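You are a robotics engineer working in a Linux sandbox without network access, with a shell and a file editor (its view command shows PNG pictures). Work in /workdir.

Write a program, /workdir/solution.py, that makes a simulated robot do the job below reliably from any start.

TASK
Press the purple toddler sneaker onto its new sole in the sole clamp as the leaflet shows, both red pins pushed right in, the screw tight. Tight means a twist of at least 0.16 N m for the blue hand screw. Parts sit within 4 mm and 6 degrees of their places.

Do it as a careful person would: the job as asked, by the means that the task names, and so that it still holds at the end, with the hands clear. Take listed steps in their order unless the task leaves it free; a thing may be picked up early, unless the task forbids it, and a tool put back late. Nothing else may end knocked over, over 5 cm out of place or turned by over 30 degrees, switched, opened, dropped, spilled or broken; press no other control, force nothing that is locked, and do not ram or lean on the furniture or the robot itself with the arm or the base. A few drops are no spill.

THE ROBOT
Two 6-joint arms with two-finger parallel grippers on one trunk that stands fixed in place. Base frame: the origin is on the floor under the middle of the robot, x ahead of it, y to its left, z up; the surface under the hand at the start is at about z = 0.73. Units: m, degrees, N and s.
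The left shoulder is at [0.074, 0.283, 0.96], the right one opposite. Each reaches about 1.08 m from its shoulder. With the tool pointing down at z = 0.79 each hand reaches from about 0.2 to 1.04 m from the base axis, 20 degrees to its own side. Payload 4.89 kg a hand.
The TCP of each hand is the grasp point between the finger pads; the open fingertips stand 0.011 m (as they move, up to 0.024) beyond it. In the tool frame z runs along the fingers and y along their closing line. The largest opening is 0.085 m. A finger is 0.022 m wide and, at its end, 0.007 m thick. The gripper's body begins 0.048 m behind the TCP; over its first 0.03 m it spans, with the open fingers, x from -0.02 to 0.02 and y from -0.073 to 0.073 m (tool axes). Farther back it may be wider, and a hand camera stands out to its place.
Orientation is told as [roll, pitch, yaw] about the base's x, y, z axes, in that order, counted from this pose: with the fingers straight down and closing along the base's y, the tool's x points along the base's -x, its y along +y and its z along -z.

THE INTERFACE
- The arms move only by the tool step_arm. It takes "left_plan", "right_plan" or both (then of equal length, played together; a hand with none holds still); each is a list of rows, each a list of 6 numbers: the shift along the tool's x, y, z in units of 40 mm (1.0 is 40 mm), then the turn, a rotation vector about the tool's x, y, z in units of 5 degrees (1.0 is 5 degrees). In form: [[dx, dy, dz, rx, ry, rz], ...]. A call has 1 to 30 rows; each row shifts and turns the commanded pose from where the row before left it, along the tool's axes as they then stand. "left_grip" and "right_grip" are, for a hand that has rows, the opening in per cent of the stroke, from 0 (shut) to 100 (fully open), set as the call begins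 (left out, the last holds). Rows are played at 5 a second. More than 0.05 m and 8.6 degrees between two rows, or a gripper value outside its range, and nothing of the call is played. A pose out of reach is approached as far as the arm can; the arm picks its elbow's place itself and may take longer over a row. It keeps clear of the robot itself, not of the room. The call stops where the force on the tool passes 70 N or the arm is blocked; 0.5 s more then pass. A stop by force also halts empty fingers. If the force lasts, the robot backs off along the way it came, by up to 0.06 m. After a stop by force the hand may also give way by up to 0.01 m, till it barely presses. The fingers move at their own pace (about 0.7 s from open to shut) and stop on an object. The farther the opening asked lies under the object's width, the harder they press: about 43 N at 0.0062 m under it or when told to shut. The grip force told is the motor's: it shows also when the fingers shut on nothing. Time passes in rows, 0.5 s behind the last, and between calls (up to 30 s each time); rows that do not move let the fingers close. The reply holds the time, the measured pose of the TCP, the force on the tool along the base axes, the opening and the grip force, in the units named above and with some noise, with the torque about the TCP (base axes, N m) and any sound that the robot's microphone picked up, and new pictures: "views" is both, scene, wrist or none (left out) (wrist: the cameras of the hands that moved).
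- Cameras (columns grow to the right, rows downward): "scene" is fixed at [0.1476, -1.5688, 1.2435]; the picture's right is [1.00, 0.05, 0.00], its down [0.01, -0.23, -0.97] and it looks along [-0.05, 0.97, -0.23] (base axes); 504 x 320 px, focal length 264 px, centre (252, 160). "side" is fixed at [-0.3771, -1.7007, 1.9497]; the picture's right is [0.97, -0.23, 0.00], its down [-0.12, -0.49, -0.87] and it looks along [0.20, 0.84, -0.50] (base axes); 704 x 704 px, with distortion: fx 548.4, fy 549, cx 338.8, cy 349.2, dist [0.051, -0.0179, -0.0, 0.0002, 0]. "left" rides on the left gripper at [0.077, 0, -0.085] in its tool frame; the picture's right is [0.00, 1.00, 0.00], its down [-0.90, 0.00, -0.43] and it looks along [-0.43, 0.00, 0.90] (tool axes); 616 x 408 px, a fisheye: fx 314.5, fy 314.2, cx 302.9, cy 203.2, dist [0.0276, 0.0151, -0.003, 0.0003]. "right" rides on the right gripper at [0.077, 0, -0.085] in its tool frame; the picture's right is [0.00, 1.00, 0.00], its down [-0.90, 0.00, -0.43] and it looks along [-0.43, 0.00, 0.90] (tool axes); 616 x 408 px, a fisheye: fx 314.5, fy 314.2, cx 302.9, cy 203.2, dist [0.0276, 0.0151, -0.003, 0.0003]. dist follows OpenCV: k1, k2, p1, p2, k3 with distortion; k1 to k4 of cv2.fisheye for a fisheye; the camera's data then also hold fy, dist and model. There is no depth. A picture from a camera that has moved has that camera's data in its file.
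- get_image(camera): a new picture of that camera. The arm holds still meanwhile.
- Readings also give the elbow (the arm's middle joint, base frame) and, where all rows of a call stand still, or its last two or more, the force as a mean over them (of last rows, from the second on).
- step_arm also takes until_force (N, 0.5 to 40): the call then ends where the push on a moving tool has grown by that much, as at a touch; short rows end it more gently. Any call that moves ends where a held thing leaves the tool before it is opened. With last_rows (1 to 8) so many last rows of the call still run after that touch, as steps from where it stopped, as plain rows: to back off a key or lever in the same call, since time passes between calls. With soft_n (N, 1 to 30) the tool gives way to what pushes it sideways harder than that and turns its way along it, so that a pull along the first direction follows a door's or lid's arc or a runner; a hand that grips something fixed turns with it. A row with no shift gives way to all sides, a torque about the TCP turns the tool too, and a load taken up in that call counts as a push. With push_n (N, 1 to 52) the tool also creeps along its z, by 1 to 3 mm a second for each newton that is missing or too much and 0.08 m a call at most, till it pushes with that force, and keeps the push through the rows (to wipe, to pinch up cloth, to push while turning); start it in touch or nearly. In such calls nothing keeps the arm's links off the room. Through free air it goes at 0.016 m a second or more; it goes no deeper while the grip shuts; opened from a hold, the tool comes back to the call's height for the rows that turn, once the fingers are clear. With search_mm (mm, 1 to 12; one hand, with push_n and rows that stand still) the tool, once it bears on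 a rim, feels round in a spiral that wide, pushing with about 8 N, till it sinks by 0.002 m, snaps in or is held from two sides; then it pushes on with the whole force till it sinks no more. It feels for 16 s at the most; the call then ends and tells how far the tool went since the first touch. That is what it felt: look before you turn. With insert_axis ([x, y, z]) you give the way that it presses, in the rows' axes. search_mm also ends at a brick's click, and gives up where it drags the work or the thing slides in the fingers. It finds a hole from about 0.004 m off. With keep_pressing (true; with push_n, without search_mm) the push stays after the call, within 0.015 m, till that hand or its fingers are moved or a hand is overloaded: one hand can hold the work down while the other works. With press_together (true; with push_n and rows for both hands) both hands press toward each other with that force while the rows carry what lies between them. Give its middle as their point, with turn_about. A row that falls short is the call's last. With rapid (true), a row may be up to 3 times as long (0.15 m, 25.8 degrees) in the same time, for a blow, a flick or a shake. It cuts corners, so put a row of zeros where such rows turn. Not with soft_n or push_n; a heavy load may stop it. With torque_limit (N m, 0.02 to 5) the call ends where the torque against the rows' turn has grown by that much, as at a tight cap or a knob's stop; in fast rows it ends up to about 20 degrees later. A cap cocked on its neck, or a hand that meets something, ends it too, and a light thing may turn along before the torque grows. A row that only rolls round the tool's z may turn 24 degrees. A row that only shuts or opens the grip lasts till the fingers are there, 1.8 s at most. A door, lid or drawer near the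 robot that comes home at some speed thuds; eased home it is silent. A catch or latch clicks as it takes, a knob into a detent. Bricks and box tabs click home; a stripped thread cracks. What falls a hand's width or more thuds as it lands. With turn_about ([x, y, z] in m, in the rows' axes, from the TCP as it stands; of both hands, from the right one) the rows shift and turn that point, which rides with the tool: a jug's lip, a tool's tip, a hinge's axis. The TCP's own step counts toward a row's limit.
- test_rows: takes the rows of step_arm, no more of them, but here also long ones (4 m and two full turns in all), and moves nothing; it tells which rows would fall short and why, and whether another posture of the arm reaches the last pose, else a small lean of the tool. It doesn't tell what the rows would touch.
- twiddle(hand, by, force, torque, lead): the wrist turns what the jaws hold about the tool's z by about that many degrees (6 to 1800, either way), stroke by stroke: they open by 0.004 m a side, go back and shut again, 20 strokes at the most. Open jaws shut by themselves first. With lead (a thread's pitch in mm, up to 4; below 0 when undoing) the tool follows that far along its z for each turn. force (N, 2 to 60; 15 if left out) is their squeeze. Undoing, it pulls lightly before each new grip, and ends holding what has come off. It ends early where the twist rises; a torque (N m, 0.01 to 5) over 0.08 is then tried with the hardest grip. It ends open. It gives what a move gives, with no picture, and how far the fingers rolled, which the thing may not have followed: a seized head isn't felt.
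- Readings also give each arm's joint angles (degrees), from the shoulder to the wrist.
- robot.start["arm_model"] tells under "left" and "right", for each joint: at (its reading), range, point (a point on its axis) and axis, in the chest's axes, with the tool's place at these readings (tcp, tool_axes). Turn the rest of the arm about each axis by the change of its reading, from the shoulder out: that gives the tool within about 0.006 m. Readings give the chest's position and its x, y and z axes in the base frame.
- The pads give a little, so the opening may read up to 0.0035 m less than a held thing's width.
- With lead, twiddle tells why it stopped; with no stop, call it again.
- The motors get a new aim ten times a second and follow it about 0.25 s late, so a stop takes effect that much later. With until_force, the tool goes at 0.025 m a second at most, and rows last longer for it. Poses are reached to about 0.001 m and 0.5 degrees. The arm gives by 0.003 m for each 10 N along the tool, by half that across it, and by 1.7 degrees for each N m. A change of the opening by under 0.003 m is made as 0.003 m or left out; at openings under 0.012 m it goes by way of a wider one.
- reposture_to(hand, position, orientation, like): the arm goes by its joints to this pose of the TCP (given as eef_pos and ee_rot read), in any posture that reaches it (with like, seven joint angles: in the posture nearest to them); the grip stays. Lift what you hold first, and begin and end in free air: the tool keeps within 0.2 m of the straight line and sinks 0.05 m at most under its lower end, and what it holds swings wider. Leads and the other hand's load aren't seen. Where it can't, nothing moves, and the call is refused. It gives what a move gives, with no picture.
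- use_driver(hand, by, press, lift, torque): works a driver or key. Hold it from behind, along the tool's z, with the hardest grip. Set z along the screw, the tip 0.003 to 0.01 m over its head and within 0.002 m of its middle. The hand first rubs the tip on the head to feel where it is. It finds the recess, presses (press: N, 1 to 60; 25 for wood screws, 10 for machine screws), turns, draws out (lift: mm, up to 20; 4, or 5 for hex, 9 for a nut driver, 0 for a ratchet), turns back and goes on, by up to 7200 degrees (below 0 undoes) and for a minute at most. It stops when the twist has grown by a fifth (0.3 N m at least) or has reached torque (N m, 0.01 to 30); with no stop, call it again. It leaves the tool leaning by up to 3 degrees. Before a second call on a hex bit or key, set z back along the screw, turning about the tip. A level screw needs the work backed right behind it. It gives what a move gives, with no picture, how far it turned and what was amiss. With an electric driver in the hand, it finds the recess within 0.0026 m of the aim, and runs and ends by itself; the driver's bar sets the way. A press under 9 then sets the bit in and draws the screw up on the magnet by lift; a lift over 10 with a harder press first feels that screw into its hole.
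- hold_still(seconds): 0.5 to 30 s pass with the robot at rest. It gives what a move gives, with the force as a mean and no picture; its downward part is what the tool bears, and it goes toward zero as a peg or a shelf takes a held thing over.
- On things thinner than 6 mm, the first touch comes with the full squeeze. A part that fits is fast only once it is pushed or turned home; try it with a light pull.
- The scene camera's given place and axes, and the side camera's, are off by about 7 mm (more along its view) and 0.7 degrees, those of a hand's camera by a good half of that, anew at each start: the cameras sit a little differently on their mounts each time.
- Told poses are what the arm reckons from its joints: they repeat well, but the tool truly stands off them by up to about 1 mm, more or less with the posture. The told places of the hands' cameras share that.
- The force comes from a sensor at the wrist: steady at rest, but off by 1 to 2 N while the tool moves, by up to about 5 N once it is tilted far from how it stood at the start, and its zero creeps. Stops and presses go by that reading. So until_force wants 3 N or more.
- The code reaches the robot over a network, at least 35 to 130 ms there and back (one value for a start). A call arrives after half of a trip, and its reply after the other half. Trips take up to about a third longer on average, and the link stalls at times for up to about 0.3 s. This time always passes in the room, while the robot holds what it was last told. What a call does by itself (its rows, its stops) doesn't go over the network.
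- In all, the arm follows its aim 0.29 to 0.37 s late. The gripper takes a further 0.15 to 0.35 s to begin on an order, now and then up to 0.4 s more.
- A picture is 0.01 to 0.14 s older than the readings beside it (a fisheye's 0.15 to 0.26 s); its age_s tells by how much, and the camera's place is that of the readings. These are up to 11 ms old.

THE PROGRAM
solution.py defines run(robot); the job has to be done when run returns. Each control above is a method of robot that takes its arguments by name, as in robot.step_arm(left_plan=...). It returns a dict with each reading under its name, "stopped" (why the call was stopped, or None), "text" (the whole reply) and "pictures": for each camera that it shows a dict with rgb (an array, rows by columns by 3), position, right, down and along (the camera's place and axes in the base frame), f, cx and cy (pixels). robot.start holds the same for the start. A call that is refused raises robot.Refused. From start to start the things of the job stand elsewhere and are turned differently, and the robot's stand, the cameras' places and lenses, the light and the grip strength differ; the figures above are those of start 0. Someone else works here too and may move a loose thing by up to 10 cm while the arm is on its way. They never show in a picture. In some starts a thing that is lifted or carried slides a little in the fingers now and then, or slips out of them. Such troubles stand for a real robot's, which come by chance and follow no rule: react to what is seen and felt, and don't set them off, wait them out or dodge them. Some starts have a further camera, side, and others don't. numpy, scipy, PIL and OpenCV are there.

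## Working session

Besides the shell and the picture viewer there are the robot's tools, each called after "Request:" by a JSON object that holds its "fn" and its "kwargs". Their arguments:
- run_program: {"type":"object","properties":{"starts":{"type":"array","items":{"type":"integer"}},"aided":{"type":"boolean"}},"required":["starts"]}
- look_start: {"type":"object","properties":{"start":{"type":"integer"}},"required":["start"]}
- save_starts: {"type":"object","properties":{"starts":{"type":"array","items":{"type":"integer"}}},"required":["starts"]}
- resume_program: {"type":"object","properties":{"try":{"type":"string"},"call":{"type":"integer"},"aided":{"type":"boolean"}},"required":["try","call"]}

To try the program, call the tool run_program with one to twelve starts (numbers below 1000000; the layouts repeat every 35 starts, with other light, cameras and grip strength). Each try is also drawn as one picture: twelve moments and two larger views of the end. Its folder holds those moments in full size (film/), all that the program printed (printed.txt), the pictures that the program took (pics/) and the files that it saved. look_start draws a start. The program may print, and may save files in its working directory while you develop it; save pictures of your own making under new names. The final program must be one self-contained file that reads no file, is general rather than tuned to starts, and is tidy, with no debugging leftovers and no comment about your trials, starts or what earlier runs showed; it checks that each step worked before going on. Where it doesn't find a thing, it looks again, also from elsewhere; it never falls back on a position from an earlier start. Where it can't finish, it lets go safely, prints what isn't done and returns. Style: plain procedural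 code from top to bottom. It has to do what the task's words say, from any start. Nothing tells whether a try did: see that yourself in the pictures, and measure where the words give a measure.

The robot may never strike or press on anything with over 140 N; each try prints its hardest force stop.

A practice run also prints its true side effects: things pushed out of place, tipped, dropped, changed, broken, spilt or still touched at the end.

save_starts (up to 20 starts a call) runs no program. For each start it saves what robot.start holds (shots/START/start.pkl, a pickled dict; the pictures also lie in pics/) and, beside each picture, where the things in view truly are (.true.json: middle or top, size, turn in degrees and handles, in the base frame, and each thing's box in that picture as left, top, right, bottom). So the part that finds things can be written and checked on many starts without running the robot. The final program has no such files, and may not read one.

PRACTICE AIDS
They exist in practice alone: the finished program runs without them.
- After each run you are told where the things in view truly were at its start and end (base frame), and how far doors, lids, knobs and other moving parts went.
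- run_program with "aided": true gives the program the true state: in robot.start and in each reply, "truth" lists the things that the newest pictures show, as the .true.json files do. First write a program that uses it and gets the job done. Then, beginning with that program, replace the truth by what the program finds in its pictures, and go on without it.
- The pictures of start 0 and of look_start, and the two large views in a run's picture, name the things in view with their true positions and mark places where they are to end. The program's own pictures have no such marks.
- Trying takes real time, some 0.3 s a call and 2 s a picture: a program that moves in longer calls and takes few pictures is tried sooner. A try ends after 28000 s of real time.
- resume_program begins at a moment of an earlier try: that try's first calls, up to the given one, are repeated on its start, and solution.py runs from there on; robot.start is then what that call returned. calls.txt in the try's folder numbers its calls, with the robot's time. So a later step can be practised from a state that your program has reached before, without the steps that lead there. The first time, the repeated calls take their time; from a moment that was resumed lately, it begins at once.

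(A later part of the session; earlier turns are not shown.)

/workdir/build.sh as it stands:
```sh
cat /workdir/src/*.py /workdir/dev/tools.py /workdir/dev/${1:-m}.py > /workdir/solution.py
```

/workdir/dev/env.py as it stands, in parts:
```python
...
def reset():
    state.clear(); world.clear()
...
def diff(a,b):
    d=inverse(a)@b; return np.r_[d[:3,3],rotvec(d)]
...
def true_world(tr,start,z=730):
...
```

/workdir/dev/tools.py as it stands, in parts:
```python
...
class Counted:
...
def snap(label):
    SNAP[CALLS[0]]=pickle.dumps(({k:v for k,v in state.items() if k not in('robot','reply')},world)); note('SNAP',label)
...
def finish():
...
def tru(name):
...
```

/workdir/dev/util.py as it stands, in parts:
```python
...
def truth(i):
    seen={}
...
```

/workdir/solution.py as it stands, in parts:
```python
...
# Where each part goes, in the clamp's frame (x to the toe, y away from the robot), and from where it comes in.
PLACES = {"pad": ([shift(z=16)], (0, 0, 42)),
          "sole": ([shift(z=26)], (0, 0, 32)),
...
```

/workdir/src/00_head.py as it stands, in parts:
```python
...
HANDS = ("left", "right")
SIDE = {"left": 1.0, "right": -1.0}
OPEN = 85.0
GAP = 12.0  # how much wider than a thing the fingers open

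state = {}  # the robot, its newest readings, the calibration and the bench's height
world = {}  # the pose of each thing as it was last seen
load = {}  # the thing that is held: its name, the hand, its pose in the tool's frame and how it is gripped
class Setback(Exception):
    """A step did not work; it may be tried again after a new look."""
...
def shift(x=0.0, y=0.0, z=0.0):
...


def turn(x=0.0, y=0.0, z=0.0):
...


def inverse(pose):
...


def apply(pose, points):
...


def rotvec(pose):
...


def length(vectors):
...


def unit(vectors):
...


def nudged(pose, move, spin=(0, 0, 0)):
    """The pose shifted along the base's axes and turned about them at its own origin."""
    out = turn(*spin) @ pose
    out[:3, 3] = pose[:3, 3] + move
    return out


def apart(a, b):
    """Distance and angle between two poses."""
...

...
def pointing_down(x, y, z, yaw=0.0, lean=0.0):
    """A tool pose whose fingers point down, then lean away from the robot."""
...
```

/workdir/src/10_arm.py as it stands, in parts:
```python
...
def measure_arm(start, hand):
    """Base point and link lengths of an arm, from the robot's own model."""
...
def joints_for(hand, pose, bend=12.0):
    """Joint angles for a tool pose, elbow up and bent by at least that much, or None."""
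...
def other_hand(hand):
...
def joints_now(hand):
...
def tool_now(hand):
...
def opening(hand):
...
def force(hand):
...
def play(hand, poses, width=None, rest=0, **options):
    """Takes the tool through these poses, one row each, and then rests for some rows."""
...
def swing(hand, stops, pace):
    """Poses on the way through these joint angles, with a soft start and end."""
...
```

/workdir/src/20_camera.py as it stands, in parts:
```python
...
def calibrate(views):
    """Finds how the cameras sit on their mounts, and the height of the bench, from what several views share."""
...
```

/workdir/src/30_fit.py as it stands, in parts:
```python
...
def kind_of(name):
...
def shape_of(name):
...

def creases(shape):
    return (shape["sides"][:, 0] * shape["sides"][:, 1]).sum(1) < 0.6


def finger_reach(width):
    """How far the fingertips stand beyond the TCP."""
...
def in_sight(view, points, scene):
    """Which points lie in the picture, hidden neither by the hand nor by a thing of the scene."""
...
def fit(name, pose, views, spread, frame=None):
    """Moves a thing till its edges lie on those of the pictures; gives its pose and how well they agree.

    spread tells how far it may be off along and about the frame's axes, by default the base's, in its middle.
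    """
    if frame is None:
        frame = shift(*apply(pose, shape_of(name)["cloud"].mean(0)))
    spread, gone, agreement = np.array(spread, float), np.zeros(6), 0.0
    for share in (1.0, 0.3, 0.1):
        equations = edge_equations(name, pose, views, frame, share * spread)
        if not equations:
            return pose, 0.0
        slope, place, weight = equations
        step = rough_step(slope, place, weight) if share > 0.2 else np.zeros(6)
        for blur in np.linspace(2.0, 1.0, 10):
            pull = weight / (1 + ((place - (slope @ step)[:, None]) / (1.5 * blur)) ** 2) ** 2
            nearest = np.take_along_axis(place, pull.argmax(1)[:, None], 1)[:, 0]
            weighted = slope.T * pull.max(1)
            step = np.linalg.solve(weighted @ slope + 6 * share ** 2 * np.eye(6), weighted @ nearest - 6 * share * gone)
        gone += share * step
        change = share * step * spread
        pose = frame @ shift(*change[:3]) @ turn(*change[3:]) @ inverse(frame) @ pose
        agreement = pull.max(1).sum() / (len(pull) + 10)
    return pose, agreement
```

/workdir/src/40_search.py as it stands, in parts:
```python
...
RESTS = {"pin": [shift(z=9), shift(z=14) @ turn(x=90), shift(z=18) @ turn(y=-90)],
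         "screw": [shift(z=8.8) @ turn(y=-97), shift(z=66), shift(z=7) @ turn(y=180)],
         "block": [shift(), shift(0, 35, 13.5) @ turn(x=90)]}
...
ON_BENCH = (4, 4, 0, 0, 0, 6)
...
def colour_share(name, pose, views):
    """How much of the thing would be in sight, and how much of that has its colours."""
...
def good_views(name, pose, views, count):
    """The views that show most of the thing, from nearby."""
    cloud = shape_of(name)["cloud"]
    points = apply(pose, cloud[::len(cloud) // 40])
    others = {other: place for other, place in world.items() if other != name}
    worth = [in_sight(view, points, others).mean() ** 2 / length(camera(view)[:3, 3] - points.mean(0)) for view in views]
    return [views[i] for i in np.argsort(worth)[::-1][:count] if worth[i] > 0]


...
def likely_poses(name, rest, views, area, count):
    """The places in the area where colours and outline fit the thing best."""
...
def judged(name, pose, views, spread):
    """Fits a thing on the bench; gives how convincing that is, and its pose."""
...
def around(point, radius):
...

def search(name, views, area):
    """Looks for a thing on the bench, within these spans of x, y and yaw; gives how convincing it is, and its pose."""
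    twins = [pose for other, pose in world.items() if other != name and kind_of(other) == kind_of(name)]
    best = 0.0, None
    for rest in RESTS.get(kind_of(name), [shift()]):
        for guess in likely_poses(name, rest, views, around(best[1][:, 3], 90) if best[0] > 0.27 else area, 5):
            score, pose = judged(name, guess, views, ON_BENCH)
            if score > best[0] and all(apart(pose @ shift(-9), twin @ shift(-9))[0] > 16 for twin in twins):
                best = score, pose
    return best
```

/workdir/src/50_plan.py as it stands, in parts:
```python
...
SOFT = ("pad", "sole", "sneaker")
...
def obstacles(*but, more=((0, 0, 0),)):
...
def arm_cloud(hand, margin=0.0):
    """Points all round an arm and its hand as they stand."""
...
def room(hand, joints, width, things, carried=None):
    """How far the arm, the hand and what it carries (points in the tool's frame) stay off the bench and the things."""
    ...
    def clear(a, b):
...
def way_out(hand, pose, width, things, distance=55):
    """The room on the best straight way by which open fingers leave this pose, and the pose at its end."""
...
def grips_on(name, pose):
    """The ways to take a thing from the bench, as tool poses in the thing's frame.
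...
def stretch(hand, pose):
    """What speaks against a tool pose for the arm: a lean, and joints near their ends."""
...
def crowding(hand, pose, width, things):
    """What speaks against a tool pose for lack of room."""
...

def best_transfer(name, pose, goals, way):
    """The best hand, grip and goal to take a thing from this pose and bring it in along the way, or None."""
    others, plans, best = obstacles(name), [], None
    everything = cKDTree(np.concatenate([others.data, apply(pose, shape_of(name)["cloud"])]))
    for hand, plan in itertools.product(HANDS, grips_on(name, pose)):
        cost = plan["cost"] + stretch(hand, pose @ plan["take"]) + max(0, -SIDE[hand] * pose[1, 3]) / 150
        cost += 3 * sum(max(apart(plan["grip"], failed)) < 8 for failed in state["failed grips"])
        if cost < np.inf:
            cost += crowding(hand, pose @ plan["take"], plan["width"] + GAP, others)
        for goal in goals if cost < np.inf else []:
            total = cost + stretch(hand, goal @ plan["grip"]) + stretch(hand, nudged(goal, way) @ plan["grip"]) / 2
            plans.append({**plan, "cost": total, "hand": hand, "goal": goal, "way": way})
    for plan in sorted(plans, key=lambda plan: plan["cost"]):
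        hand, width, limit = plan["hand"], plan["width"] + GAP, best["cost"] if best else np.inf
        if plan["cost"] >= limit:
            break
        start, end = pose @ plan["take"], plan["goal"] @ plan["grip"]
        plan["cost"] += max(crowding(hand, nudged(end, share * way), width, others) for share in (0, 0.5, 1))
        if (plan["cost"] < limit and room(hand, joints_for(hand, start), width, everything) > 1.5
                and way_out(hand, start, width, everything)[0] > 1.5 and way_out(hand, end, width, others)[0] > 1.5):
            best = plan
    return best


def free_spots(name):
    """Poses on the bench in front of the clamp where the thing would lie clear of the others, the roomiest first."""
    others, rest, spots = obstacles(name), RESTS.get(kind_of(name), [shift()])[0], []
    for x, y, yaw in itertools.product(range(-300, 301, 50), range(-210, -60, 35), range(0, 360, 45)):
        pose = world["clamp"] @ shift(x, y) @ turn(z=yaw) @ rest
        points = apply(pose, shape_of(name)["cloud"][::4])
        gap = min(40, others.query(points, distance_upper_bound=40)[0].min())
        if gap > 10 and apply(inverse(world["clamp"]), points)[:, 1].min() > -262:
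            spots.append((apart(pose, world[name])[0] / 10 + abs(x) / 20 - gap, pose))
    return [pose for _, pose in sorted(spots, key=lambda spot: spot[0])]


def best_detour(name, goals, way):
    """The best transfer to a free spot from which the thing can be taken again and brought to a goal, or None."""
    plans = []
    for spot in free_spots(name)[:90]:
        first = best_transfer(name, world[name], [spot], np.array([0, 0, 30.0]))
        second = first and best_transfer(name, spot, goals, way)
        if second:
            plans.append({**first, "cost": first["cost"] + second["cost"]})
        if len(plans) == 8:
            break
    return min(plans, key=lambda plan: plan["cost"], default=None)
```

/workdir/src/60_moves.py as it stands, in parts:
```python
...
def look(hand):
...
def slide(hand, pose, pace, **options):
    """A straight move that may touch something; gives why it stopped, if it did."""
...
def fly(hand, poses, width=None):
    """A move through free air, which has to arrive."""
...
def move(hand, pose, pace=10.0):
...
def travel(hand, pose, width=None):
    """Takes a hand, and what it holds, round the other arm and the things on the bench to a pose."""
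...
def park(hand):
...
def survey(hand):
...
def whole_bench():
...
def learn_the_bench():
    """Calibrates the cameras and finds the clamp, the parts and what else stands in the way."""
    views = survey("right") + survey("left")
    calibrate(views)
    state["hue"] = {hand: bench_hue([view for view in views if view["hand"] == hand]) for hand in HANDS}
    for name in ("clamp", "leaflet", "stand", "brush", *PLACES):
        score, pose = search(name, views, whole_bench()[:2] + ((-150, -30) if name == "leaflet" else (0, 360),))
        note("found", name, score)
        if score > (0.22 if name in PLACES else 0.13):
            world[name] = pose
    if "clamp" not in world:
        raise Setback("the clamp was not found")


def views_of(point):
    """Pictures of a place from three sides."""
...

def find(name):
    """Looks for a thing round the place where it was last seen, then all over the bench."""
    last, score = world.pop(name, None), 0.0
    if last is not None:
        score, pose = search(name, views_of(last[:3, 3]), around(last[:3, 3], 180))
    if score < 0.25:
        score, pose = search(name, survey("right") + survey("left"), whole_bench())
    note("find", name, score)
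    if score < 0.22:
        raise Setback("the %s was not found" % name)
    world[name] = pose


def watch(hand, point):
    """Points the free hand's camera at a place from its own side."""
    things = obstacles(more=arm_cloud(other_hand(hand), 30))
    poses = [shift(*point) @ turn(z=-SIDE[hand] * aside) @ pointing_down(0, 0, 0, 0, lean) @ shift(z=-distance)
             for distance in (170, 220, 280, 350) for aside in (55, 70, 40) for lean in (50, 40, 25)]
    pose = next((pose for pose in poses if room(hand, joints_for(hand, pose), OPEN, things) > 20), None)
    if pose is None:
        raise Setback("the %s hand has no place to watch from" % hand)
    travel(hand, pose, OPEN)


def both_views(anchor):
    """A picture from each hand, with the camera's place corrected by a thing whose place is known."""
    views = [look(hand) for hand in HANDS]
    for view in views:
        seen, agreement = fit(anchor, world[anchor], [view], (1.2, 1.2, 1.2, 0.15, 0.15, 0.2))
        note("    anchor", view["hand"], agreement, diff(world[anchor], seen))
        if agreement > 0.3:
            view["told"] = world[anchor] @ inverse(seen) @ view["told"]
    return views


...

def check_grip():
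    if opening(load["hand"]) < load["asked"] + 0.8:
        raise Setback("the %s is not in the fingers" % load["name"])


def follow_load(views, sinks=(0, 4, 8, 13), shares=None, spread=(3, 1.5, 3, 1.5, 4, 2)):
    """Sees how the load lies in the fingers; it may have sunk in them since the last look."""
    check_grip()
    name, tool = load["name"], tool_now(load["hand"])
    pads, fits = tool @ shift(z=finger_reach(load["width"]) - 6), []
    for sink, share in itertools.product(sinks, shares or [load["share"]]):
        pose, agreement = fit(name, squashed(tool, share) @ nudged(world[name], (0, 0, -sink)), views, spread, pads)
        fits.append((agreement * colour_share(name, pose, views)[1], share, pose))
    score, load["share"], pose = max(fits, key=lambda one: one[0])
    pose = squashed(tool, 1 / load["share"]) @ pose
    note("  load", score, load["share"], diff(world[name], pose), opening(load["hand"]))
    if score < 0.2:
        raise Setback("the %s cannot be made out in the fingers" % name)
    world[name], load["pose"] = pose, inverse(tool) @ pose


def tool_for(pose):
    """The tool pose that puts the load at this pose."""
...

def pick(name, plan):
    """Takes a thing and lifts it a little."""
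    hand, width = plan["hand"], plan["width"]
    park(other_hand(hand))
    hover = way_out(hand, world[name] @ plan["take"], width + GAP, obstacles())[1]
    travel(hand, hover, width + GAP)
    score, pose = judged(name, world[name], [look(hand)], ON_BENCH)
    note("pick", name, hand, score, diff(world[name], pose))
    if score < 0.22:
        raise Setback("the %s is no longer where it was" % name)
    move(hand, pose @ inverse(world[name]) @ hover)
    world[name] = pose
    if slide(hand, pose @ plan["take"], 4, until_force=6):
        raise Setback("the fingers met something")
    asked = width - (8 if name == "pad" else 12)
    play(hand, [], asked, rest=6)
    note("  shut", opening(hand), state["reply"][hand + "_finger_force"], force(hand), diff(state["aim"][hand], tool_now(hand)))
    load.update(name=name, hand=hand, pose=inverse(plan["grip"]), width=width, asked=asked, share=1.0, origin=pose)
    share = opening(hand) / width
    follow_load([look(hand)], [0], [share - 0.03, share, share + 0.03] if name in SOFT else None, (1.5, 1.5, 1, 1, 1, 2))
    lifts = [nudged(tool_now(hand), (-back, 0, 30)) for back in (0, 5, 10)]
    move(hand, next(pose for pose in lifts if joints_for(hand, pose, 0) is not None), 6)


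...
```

```bash
cd /workdir && python - <<'E'
p='src/60_moves.py'; s=open(p).read()
def cut(s,a,b,new):
    i=s.index(a); j=s.index(b,i) if b else len(s); return s[:i]+new+s[j:]
s=cut(s,'def find(name)','def both_views','''def find(name):
    """Looks for a thing round the place where it was last seen, then all over the bench."""
    last, score = world.pop(name, None), 0.0
    if last is not None:
        score, pose = search_thoroughly(name, views_of(last[:3, 3]), around(last[:3, 3], 180))
    if score < 0.27:
        score, pose = search_thoroughly(name, survey("right") + survey("left"), whole_bench())
    note("find", name, score, None if pose is None else (*pose[:3, 3], *rotvec(pose)), tru(name))
    if score < 0.22:
        raise Setback("the %s was not found" % name)
    world[name] = pose


def watch(hand, points):
    """Points the free hand's camera at these points, from where it sees most of them."""
    other, options = other_hand(hand), []
    things, model = obstacles(more=arm_cloud(other, 25)), state["model view"][hand]
    for distance, aside, lean in itertools.product((170, 220, 280, 350), (30, 40, 50, 60, 70), (25, 40, 55)):
        pose = shift(*points.mean(0)) @ turn(z=-SIDE[hand] * aside) @ pointing_down(0, 0, 0, 0, lean) @ shift(z=-distance)
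        if room(hand, joints_for(hand, pose), OPEN, things) > 20:
            view = {**model, "told": pose @ inverse(model["tools"][hand][0]) @ model["told"],
                    "tools": {hand: (pose, OPEN), other: (tool_now(other), opening(other))}}
            seen = in_sight(view, points, {"clamp": world["clamp"]}).mean()
            options.append((seen ** 2 * (150 + aside + lean) / (distance + 100), pose))
    if not options:
        raise Setback("the %s hand has no place to watch from" % hand)
    travel(hand, best_of(options)[1], OPEN)


''')
s=s.replace('''    calibrate(views)
''','''    calibrate(views)
    state["model view"] = {view["hand"]: view for view in views}
''')
s=s.replace('max(fits, key=lambda one: one[0])','best_of(fits)').replace('if score < 0.2:\n        raise Setback("the %s cannot','if score < 0.15:\n        raise Setback("the %s cannot')
s=cut(s,'def check_grip','def follow_load','''def holding():
    return opening(load["hand"]) > load["asked"] + 0.8


''').replace('''    check_grip()
    name, tool = load["name"], tool_now(load["hand"])
''','''    name, tool = load["name"], tool_now(load["hand"])
    if not holding():
        raise Setback("the %s is not in the fingers" % name)
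''')
s=cut(s,'def pick(',None,'''def check_before_taking(name, view):
    """Makes sure that the thing and its neighbours are still where they were seen; gives its exact pose."""
    for other in PLACES:
        if other in world and other != name and not in_place(other) and apart(world[other], world[name])[0] < 220:
            seen, share = colour_share(other, world[other], [view])
            if seen > 0.6 and share < 0.3:
                score, pose = search(other, [view], around(world[other][:3, 3], 130))
                note("neighbour", other, seen, share, score)
                if score > 0.3:
                    world[other] = pose
    score, pose = judged(name, world[name], [view], ON_BENCH)
    rival, elsewhere = search(name, [view], around(pose[:3, 3], 120))
    note("pick", name, view["hand"], score, diff(world[name], pose), rival, tru(name))
    if score < 0.17 or (rival > score + 0.03 and 6 < apart(middle(name, pose), middle(name, elsewhere))[0]):
        raise Setback("the %s is no longer where it was" % name)
    return pose


def pick(name, plan):
    """Takes a thing and lifts it a little."""
    hand, width, spread = plan["hand"], plan["width"], plan["width"] + plan["gap"]
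    park(other_hand(hand))
    hover = inverse(world[name]) @ way_out(hand, world[name] @ plan["take"], spread, obstacles())[1]
    travel(hand, world[name] @ hover, spread)
    pose = world[name] = check_before_taking(name, look(hand))
    if room(hand, joints_for(hand, pose @ plan["take"], bend=6), spread, obstacles(name)) < 0.3:
        raise Setback("there is no room for the fingers beside the %s" % name)
    move(hand, pose @ hover)
    if slide(hand, pose @ plan["take"], 4, until_force=6):
        state["failed grips"].append(plan["grip"])
        slide(hand, pose @ hover, 6)
        raise Setback("the fingers met something beside the %s" % name)
    asked = width - (9 if name == "pad" else 12)
    play(hand, [], asked, rest=6)
    note("  shut", width, opening(hand), state["reply"][hand + "_finger_force"], force(hand))
    load.update(name=name, hand=hand, pose=inverse(plan["grip"]), width=width, asked=asked, share=1.0, plan=plan, origin=pose)
    world[name], share = tool_now(hand) @ load["pose"], opening(hand) / width
    follow_load([look(hand)], [0], [share - 0.02, share, share + 0.02] if name in SOFT else None, (1.5, 1.5, 0.5, 1, 1, 2))
    lift(hand, 30)


def lift(hand, height):
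    poses = [nudged(state["aim"][hand], (-back * height, 0, height)) for back in (0, 0.15, 0.3, 0.6)]
    move(hand, next((pose for pose in poses if joints_for(hand, pose, bend=6) is not None), poses[-1]), 6)


def let_go():
    """Opens the fingers and draws them away from the thing."""
    hand, name, width = load["hand"], load["name"], load["width"] + GAPS[0]
    if room(hand, joints_now(hand), width, obstacles(name)) < 1:
        width = load["width"] + GAPS[-1]
    load.clear()
    play(hand, [], width, rest=5)
    away = way_out(hand, state["aim"][hand], width, obstacles())[1]
    move(hand, state["aim"][hand] @ shift(z=-30) if away is None else away, 8)


def lay_down(spot):
    """Puts the load on the bench."""
    hand = load["hand"]
    travel(hand, tool_for(nudged(spot, (0, 0, 30))))
    lower(tool_for(spot))
    let_go()


def lower(end):
    """Lowers the load till it bears on something."""
    hand = load["hand"]
    if not slide(hand, nudged(end, (0, 0, 4)), 2.5, until_force=5):
        slide(hand, nudged(end, (0, 0, -4)), 0.8, until_force=3)


def ease_in(end, along):
    """Lowers the beam into its pockets, working it to and fro where its ends pass the end walls."""
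    hand = load["hand"]
    if not slide(hand, nudged(end, (0, 0, 16)), 2.5, until_force=6):
        play(hand, [nudged(end, 2 * np.sin(row * np.pi / 4) * along + (0, 0, 15.5 - 0.4 * row)) for row in range(17)])
        lower(end)


def push_in(end, inward):
    """Feeds a pin into its hole, and on till its head meets the post."""
    hand = load["hand"]
    if not slide(hand, nudged(end, -43 * inward), 1.5, until_force=6) and not slide(hand, end, 2.5, until_force=38):
        note("  friction", force(hand), tool_now(hand)[:3, 3] - end[:3, 3])
        slide(hand, nudged(end, 14 * inward), 0.8, until_force=12)


def insert(goal, way):
    """Brings the load to its goal along the way, under the eye of the other hand, and lets go only once it is there."""
    name, hand, along = load["name"], load["hand"], world["clamp"][:3, 0]
    travel(hand, tool_for(nudged(goal, way + 12 * unit(way))))
    watch(other_hand(hand), np.concatenate([some_points(name, nudged(goal, share * way)) for share in (0, 1)]))
    follow_load(both_views(name))
    move(hand, tool_for(nudged(goal, way)))
    for aside in (0, 0, -1, 1, -2, 2):
        follow_load(both_views(name))
        end = tool_for(nudged(goal, aside * along))
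        move(hand, nudged(end, way))
        if kind_of(name) == "pin":
            push_in(end, -unit(way))
        elif name == "beam":
            ease_in(end, along)
        else:
            lower(end)
        note("  down", bool(state["reply"]["stopped"]), tool_now(hand)[:3, 3] - end[:3, 3], force(hand))
        follow_load(both_views(name))
        off = (middle(name, world[name]) - middle(name, goal))[:3, 3]
        note("  seated", diff(goal, world[name]))
        if off @ unit(way) < {"pin": 28, "screw": 12}.get(kind_of(name), 3.5) and length(np.cross(off, unit(way))) < 2.5:
            let_go()
            return inspect(name, goal)
        slide(hand, nudged(end, way), 4)
    state["failed grips"].append(load["plan"]["grip"])
    raise Setback("the %s does not go in" % name)


def inspect(name, goal):
    """Sees where a part has come to rest."""
    views = both_views(name)
    score, pose = best_of(judged(name, guess, views, (2, 2, 2, 2, 2, 2)) for guess in (goal, world[name]))
    note("  after", score, diff(goal, pose), tru(name))
    if score < 0.2:
        raise Setback("the %s is not where it was put" % name)
    world[name] = pose


''')
s=s.replace('''def both_views(anchor):
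    """A picture from each hand, with the camera's place corrected by a thing whose place is known."""
    views = [look(hand) for hand in HANDS]''','''def both_views(name):
    """A picture from each hand, with the camera's place corrected by what this part goes into."""
    anchor, views = "beam" if name == "screw" else "clamp", [look(hand) for hand in HANDS]''').replace('''        note("    anchor", view["hand"], agreement, diff(world[anchor], seen))
''','')
open(p,'w').write(s)

def sub(p,a,b):
    s=open(p).read(); assert a in s,(p,a); open(p,'w').write(s.replace(a,b))
sub('src/00_head.py','GAP = 12.0  # how much wider than a thing the fingers open','GAPS = (12.0, 6.0)  # how much wider than a thing the fingers open: as a rule, and where room is short')
sub('src/00_head.py','''def nudged(''','''def best_of(options):
    return max(options, key=lambda option: option[0])


def nudged(''')
sub('src/30_fit.py','''def creases(''','''def middle(name, pose):
    return pose @ shift(*shape_of(name)["cloud"].mean(0))


def some_points(name, pose):
    cloud = shape_of(name)["cloud"]
    return apply(pose, cloud[::len(cloud) // 40])


def creases(''')
sub('src/30_fit.py','shift(*apply(pose, shape_of(name)["cloud"].mean(0)))','shift(*middle(name, pose)[:3, 3])')
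sub('src/40_search.py','''    cloud = shape_of(name)["cloud"]
    points = apply(pose, cloud[::len(cloud) // 40])
    others = {other''','''    points = some_points(name, pose)
    others = {other''')
s=open('src/40_search.py').read()
s=cut(s,'def search(',None,'''def is_twin(name, pose):
    """Whether the other thing of the same kind lies there."""
    return any(other != name and kind_of(other) == kind_of(name) and apart(middle(name, pose), middle(name, place))[0] < 16
               for other, place in world.items())


def search(name, views, area):
    """Looks for a thing on the bench, within these spans of x, y and yaw; gives how convincing it is, and its pose."""
    best = 0.0, None
    for rest in RESTS.get(kind_of(name), [shift()]):
        for guess in likely_poses(name, rest, views, around(best[1][:, 3], 90) if best[0] > 0.27 else area, 5):
            score, pose = judged(name, guess, views, ON_BENCH)
            if score > best[0] and not is_twin(name, pose):
                best = score, pose
    return best


def search_thoroughly(name, views, area):
    """Like search, for a part that may also lean on something or lie in the clamp."""
    flat, pose = search(name, views, area)
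    guesses = [guess for rest in RESTS.get(kind_of(name), [shift()]) for height in (8, 24, 40)
               for guess in likely_poses(name, shift(z=height) @ rest, views, area, 2)]
    options = [judged(name, guess, views, (6, 6, 8, 12, 12, 10)) for guess in guesses + goals_of(name)]
    options = sorted((option for option in options if not is_twin(name, option[1])), key=lambda option: -option[0])
    options = [judged(name, guess, views, (3, 3, 3, 6, 6, 5)) for _, guess in options[:4]]
    return best_of([(flat, pose)] + [option for option in options if option[0] > flat + 0.05])


''')
open('src/40_search.py','w').write(s)
s=open('src/50_plan.py').read()
s=cut(s,'def best_transfer','def free_spots','''def takes_of(name, pose):
    """The ways in which either hand has the reach and the room to take a thing at this pose."""
    others, takes = obstacles(name), []
    for hand, plan in itertools.product(HANDS, grips_on(name, pose)):
        cost = plan["cost"] + stretch(hand, pose @ plan["take"]) + max(0, -SIDE[hand] * pose[1, 3]) / 150
        if cost < np.inf:
            cost += 3 * sum(max(apart(plan["grip"], failed)) < 8 for failed in state["failed grips"])
            for gap in GAPS:
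                crowded = crowding(hand, pose @ plan["take"], plan["width"] + gap, others) + GAPS[0] - gap
                if crowded < np.inf:
                    takes.append({**plan, "cost": cost + crowded, "hand": hand, "gap": gap})
                    break
    return takes


def best_transfer(name, pose, takes, goals, way):
    """The best of these takes, with the goal to which it brings the thing in along the way, or None."""
    others, everything, best = obstacles(name), obstacles(name, more=apply(pose, shape_of(name)["cloud"])), None
    pairs = [(take["cost"] + stretch(take["hand"], goal @ take["grip"]), take, goal) for take in takes for goal in goals]
    for cost, take, goal in sorted(pairs, key=lambda pair: pair[0]):
        hand, start, end, limit = take["hand"], pose @ take["take"], goal @ take["grip"], best["cost"] if best else np.inf
        narrow, wide = take["width"] + take["gap"], take["width"] + GAPS[0]
        if cost >= limit:
            break
        cost += stretch(hand, nudged(end, way)) / 2
        cost += max(crowding(hand, nudged(end, share * way), wide, others) for share in (0, 0.6, 1.3))
        if (cost < limit and room(hand, joints_for(hand, start), narrow, everything) > 1.2
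                and way_out(hand, start, narrow, everything)[0] > 1.2 and way_out(hand, end, wide, others)[0] > 1.5):
            best = {**take, "cost": cost, "goal": goal}
    return best


''')
s=cut(s,'def best_detour',None,'''def best_detour(name, takes, goals, way):
    """The best transfer to a free spot from which the thing can be taken again and brought to a goal, or None."""
    plans = []
    for spot in free_spots(name)[:90] if takes else []:
        first = best_transfer(name, world[name], takes, [spot], np.array([0, 0, 30.0]))
        second = first and best_transfer(name, spot, takes_of(name, spot), goals, way)
        if second:
            plans.append({**first, "cost": first["cost"] + second["cost"]})
        if len(plans) == 6:
            break
    return min(plans, key=lambda plan: plan["cost"], default=None)


''')
open('src/50_plan.py','w').write(s)
E
cat > src/70_job.py <<'E'
# ---------------------------------------------------------------- the job

# Where each part goes, in the clamp's frame (x to the toe, y away from the robot), and from where it comes in.
PLACES = {"pad": ([shift(z=16)], (0, 0, 42)),
          "sole": ([shift(z=26)], (0, 0, 32)),
          "sneaker": ([shift(z=36.5)], (0, 0, 22)),
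          "block": ([shift(-41, 0, 79) @ turn(z=yaw) @ turn(x=flip) @ shift(z=-35)
                     for yaw in (0, 180) for flip in (0, 180)], (0, 0, 62)),
          "beam": ([shift(z=124.5)], (0, 0, 38)),
          "first pin": (PIN_PLACES, (0, -58, 0)),
          "second pin": (PIN_PLACES, (0, -58, 0)),
          "screw": ([shift(-41, 0, 196) @ turn(z=yaw) for yaw in range(0, 360, 30)], (0, 0, 35))}
SCREW_HOME = 180.5  # the height of the handle once the screw is down
PITCH = 4.0
TWIST = 0.26  # N m


def goals_of(name):
    goals = [world["clamp"] @ place for place in PLACES[name][0]]
    return [goal for goal in goals if not is_twin(name, goal)]


def nearest_goal(name):
    return min(goals_of(name), key=lambda goal: sum(apart(middle(name, goal), middle(name, world[name]))))


def in_place(name):
    """Whether a part sits in the clamp; a pin may still stand out of its hole, and the screw may be loose."""
    if name not in world:
        return False
    off = inverse(middle(name, nearest_goal(name))) @ middle(name, world[name])
    if kind_of(name) == "pin":
        return abs(off[0, 3]) < 30 and length(off[1:3, 3]) < 3 and length(rotvec(off)) < 5
    if name == "screw":
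        return length(off[:2, 3]) < 3 and -20 < off[2, 3] < 4 and off[2, 2] > 0.99
    return length(off[:2, 3]) < 3 and abs(off[2, 3]) < 3.5 and length(rotvec(off)) < 4.5


def recover():
    """Gets both hands empty and clear of the things after a setback."""
    if load:
        hand, width = load["hand"], load["width"]
        play(hand, [], rest=4)
        if holding():
            lay_down(load["origin"])
        else:
            load.clear()
            play(hand, [], width + GAPS[-1], rest=4)
            lift(hand, 50)
    for hand in HANDS:
        if room(hand, joints_now(hand), opening(hand), obstacles()) < 3:
            slide(hand, nudged(state["aim"][hand] @ shift(z=-25), (0, 0, 20)), 4, until_force=15)


def put_in(name):
    """Puts a part in its place, by way of a free spot if no grip takes it there at once."""
    way, doubt, state["failed grips"] = world["clamp"][:3, :3] @ PLACES[name][1], name not in world, []
    for _ in range(12):
        try:
            if doubt:
                recover()
                find(name)
            if in_place(name):
                return
            doubt, takes = True, takes_of(name, world[name])
            direct = best_transfer(name, world[name], takes, goals_of(name), way)
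            plan = direct or best_detour(name, takes, goals_of(name), way)
            if not plan:
                raise Setback("no grip reaches the %s" % name)
            note("plan", name, bool(direct), plan["cost"], plan["gap"], (world[name] @ plan["take"])[:3, 2], (plan["goal"] @ plan["grip"])[:3, 2])
            pick(name, plan)
            if direct:
                insert(plan["goal"], way)
                doubt = not in_place(name)
            else:
                lay_down(plan["goal"])
        except Setback as setback:
            print("Setback:", setback)
    raise Setback("the %s could not be put in its place" % name)


def push_home(name):
    """Pushes a pin that still stands out with the shut fingers."""
    goal, inward = nearest_goal(name), world["clamp"][:3, 1]
    hand = HANDS[int(goal[1, 3] < world["clamp"][1, 3])]
    for _ in range(4):
        gap = (goal[:3, 3] - world[name][:3, 3]) @ inward
        if gap < 1.2:
            return
        end = pointing_down(*goal[:3, 3] - 18 * inward, 0, 30) @ shift(11, 0, -finger_reach(0))
        start = nudged(end, -(gap + 15) * inward)
        park(other_hand(hand))
        travel(hand, start, 0)
        watch(other_hand(hand), some_points(name, goal))
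        slide(hand, end, 2, until_force=38)
        slide(hand, nudged(end, 15 * inward), 0.8, until_force=20)
        note("  pushed", gap, tool_now(hand)[:3, 3] - end[:3, 3], force(hand))
        world[name] = nudged(goal, (tool_now(hand)[:3, 3] - end[:3, 3]) @ inward * inward)
        slide(hand, start, 5)
        inspect(name, goal)
    raise Setback("the %s does not go right in" % name)


def twist(hand):
    return state["reply"][hand + "_ft_torque"][2]


def over_handle(hand, height, lean=0.5):
    """The tool pose across the ends of the screw's handle that leaves the wrist the longest turn."""
    yaw = np.degrees(np.arctan2(world["screw"][1, 0], world["screw"][0, 0]))
    poses = [pointing_down(*world["screw"][:3, 3] + (0, 0, height), yaw + flip, lean) for flip in (0, 180)]
    options = [(SIDE[hand] * joints[5], pose) for pose in poses for joints in [joints_for(hand, pose, bend=6)] if joints is not None]
    if not options:
        raise Setback("the screw is out of reach")
    return best_of(options)[1]


def stroke(hand):
    """Grips the handle and turns it on; gives whether the screw has become tight."""
    play(hand, [], rest=2)
    zero, start = twist(hand), state["aim"][hand]
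    play(hand, [], 40, rest=6)
    if opening(hand) < 50:
        raise Setback("the fingers missed the screw's handle")
    if play(hand, [start @ shift(z=PITCH * angle / 360) @ turn(z=angle) for angle in range(5, 146, 5)], torque_limit=0.14):
        for _ in range(7):
            if twist(hand) - zero < TWIST:
                play(hand, [state["aim"][hand] @ turn(z=3)], rest=1)
                note("    step", twist(hand) - zero)
    tight, angle = twist(hand) - zero >= TWIST, rotvec(inverse(start) @ tool_now(hand))[2]
    note("  stroke", angle, twist(hand) - zero, force(hand))
    play(hand, [], 72, rest=5)
    left = world["screw"][2, 3] - world["clamp"][2, 3] - SCREW_HOME
    world["screw"] = nudged(world["screw"], (0, 0, -min(left, PITCH * angle / 360)), (0, 0, -angle))
    return tight


def tighten():
    """Turns the screw down, stroke by stroke, till it is tight, and sees that it has gone all the way."""
    hand = HANDS[int(world["screw"][1, 3] < 0)]
    park(other_hand(hand))
    grip = over_handle(hand, -4)
    travel(hand, nudged(grip, (0, 0, 50), (0, -10, 0)), 72)
    move(hand, grip, 5)
    watch(other_hand(hand), some_points("screw", world["screw"]))
    for _ in range(24):
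        tight = stroke(hand)
        if tight:
            break
        fly(hand, swing(hand, [joints_now(hand), joints_for(hand, over_handle(hand, -4), bend=6)], 20))
    move(hand, nudged(state["aim"][hand], (0, 0, 55), (0, -10, 0)), 6)
    inspect("screw", world["screw"])
    if not tight or world["screw"][2, 3] - world["clamp"][2, 3] > SCREW_HOME + 3:
        raise Setback("the screw is not tight")


def run(robot):
    state.update({"robot": robot, "reply": robot.start, "bench": 730.0, "mount": {hand: np.eye(4) for hand in HANDS},
                  "arm": {hand: measure_arm(robot.start, hand) for hand in HANDS}})
    state["aim"] = {hand: tool_now(hand) for hand in HANDS}
    try:
        learn_the_bench()
        for name in PLACES:
            snap(name)
            put_in(name)
            if kind_of(name) == "pin":
                push_home(name)
        snap("tighten")
        tighten()
        print("Done: the sneaker is pressed onto its sole, both pins are in and the screw is tight.")
    except (Setback, robot.Refused) as setback:
        print("Not done:", setback)
    try:
        recover()
        for hand in HANDS:
            park(hand)
    except (Setback, robot.Refused) as setback:
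        print("The hands are not clear:", setback)
E
python - <<'E'
def sub(p,a,b):
    s=open(p).read(); assert a in s,(p,a); open(p,'w').write(s.replace(a,b))
sub('/workdir/src/70_job.py','PLACES = {"pad"','PIN_PLACES = [shift(x, -18.4, 135.5) @ turn(z=90) @ turn(x=flip) for x in (-120.5, 120.5) for flip in (0, 180)]\nPLACES = {"pad"')
E
cat > dev/m.py <<'E'
_run=run; _print=print
def print(*a):
    note('PRINT',*a)
    if not a[0].startswith('Setback'): _print(*a)
def run(robot):
    try: _run(Counted(robot))
    except Exception as e:
        import traceback; note(traceback.format_exc()); _print('CRASH',e)
    finish()
E
cat > dev/plan_all.py <<'E'
exec(open('/workdir/dev/env.py').read())
from util import truth
def note(*a): pass
L=[int(a) for a in sys.argv[2:]] or range(int(sys.argv[1]),35,2)
for i in L:
    reset(); world.update(true_world(truth(i),i)); out=[]; t=time.time()
    for name in PLACES:
        if name not in world: out.append(name+':unseen'); world[name]=goals_of(name)[0]; continue
        way=world['clamp'][:3,:3]@PLACES[name][1]; takes=takes_of(name,world[name])
        p=best_transfer(name,world[name],takes,goals_of(name),way); d=p or best_detour(name,takes,goals_of(name),way)
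        out.append('%s:%s'%(name[:3],'NONE(%d)'%len(takes) if not d else '%s%s%.0f%s'%('' if p else 'D',d['hand'][0],d['cost'],'n' if d['gap']<10 else '')))
        world[name]=p['goal'] if p else goals_of(name)[0]
    print(i,' '.join(out),'%.0fs'%(time.time()-t),flush=True)
E
sh build.sh; cd dev; (OMP_NUM_THREADS=1 python plan_all.py 0 > /tmp/p0.txt 2>&1 & OMP_NUM_THREADS=1 python plan_all.py 1 > /tmp/p1.txt 2>&1; wait); sort -n /tmp/p0.txt /tmp/p1.txt
```

```text
0 pad:l2 sol:l3 sne:r0 blo:r0 bea:r1 fir:NONE(0) sec:r1 scr:r4 8s
1 pad:l4 sol:l2 sne:r0 blo:r1 bea:l1 fir:l1 sec:r1 scr:r7 5s
2 pad:l2 sol:l3 sne:r0 blo:r5 bea:r1 fir:l1 sec:r1 scr:r6 5s
3 pad:l2 sol:l1 sne:r0 blo:r0 bea:r1 fir:l1 sec:r1 scr:r7 6s
4 pad:l2 sol:l3 sne:r1 blo:r0 bea:r1 fir:l1 sec:r1 scr:r10 6s
5 pad:l1 sol:l2 sne:l1 blo:r1 bea:l1 fir:l1 sec:r1 scr:r7 6s
6 pad:l2 sol:l3 sne:r2 blo:r0 bea:r1 fir:l1 sec:r2 scr:NONE(0) 5s
7 pad:l3 sol:l2 sne:r0 blo:r0 bea:l6 fir:l1 sec:r1 scr:r7 5s
8 pad:l2 sol:l1 sne:r0 blo:r2 bea:r1 fir:l1 sec:r1 scr:r10 5s
9 pad:l3 sol:l3 sne:r0 blo:r0 bea:r1 fir:l1 sec:r1 scr:r7 5s
10 pad:l2 sol:l1 sne:r0 blo:r0 bea:r4 fir:l1 sec:r1 scr:r4 9s
11 pad:l2 sol:l3 sne:r0 blo:r0 bea:r1 fir:r1 sec:l2 scr:r9 6s
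12 pad:l2 sol:l1 sne:r3 blo:r0 bea:r1 fir:l2 sec:r1 scr:r4 4s
13 pad:l4 sol:r2 sne:r0 blo:r0 bea:r0 fir:l1 sec:r1 scr:r4 6s
14 pad:l4 sol:l3 sne:r0 blo:r1 bea:r1 fir:l1 sec:r1 scr:r8 5s
15 pad:l4 sol:l2 sne:r1 blo:r0 bea:l1 fir:l1 sec:r1 scr:Dr10 16s
16 pad:l2 sol:l3 sne:r0 blo:r3 bea:r1 fir:r1 sec:r2 scr:r4 5s
17 pad:l2 sol:l4 sne:r0 blo:r1 bea:r1 fir:l1 sec:r1 scr:r14 5s
18 pad:l4 sol:l2 sne:r0 blo:r0 bea:r1 fir:r1 sec:r2 scr:r6 7s
19 pad:l2 sol:Dl4 sne:r0 blo:r0 bea:r1 fir:l1 sec:r1 scr:r9 7s
20 pad:l2 sol:Dl5 sne:r0 blo:r1 bea:r1 fir:l1 sec:r5 scr:r5 9s
21 pad:l1 sol:l2 sne:l1 blo:r2 bea:l0 fir:l1 sec:l1 scr:r4 5s
22 pad:l2 sol:l4 sne:r0 blo:r0 bea:r1 fir:l1 sec:r1 scr:r15 6s
23 pad:l5 sol:l2 sne:Dr12 blo:r0 bea:r1 fir:r1 sec:r2 scr:r15 11s
24 pad:l1 sol:NONE(0) sne:r0 blo:r1 bea:l1 fir:l1 sec:r1 scr:r0 4s
25 pad:l3 sol:l3 sne:r2 blo:r0 bea:r3 fir:l1 sec:r1 scr:r9 7s
26 pad:l2 sol:r2 sne:r5 blo:r0 bea:r1 fir:l1 sec:r2 scr:r15 7s
27 pad:l2 sol:l4 sne:r0 blo:r0 bea:r1 fir:l1 sec:r1 scr:r8 4s
28 pad:l2 sol:l2 sne:r0 blo:r1 bea:r1 fir:l1 sec:r1 scr:r7 5s
29 pad:l2 sol:l3 sne:r11n blo:Dr4 bea:r1 fir:l1 sec:r1 scr:r7 13s
30 pad:l2 sol:l4 sne:r6 blo:r0 bea:r1 fir:l1 sec:r1 scr:r4 5s
31 pad:l2 sol:l3 sne:r0 blo:r0 bea:r1 fir:l1 sec:r1 scr:r8 4s
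32 pad:l2 sol:l5 sne:r1 blo:r0 bea:r1 fir:l1 sec:r1 scr:r9 5s
33 pad:l3 sol:l1 sne:r12 blo:r0 bea:r1 fir:l1 sec:l19n scr:r7 7s
34 pad:l2 sol:l2 sne:r0 blo:r0 bea:r1 fir:r1 sec:l2 scr:r6 7s
```

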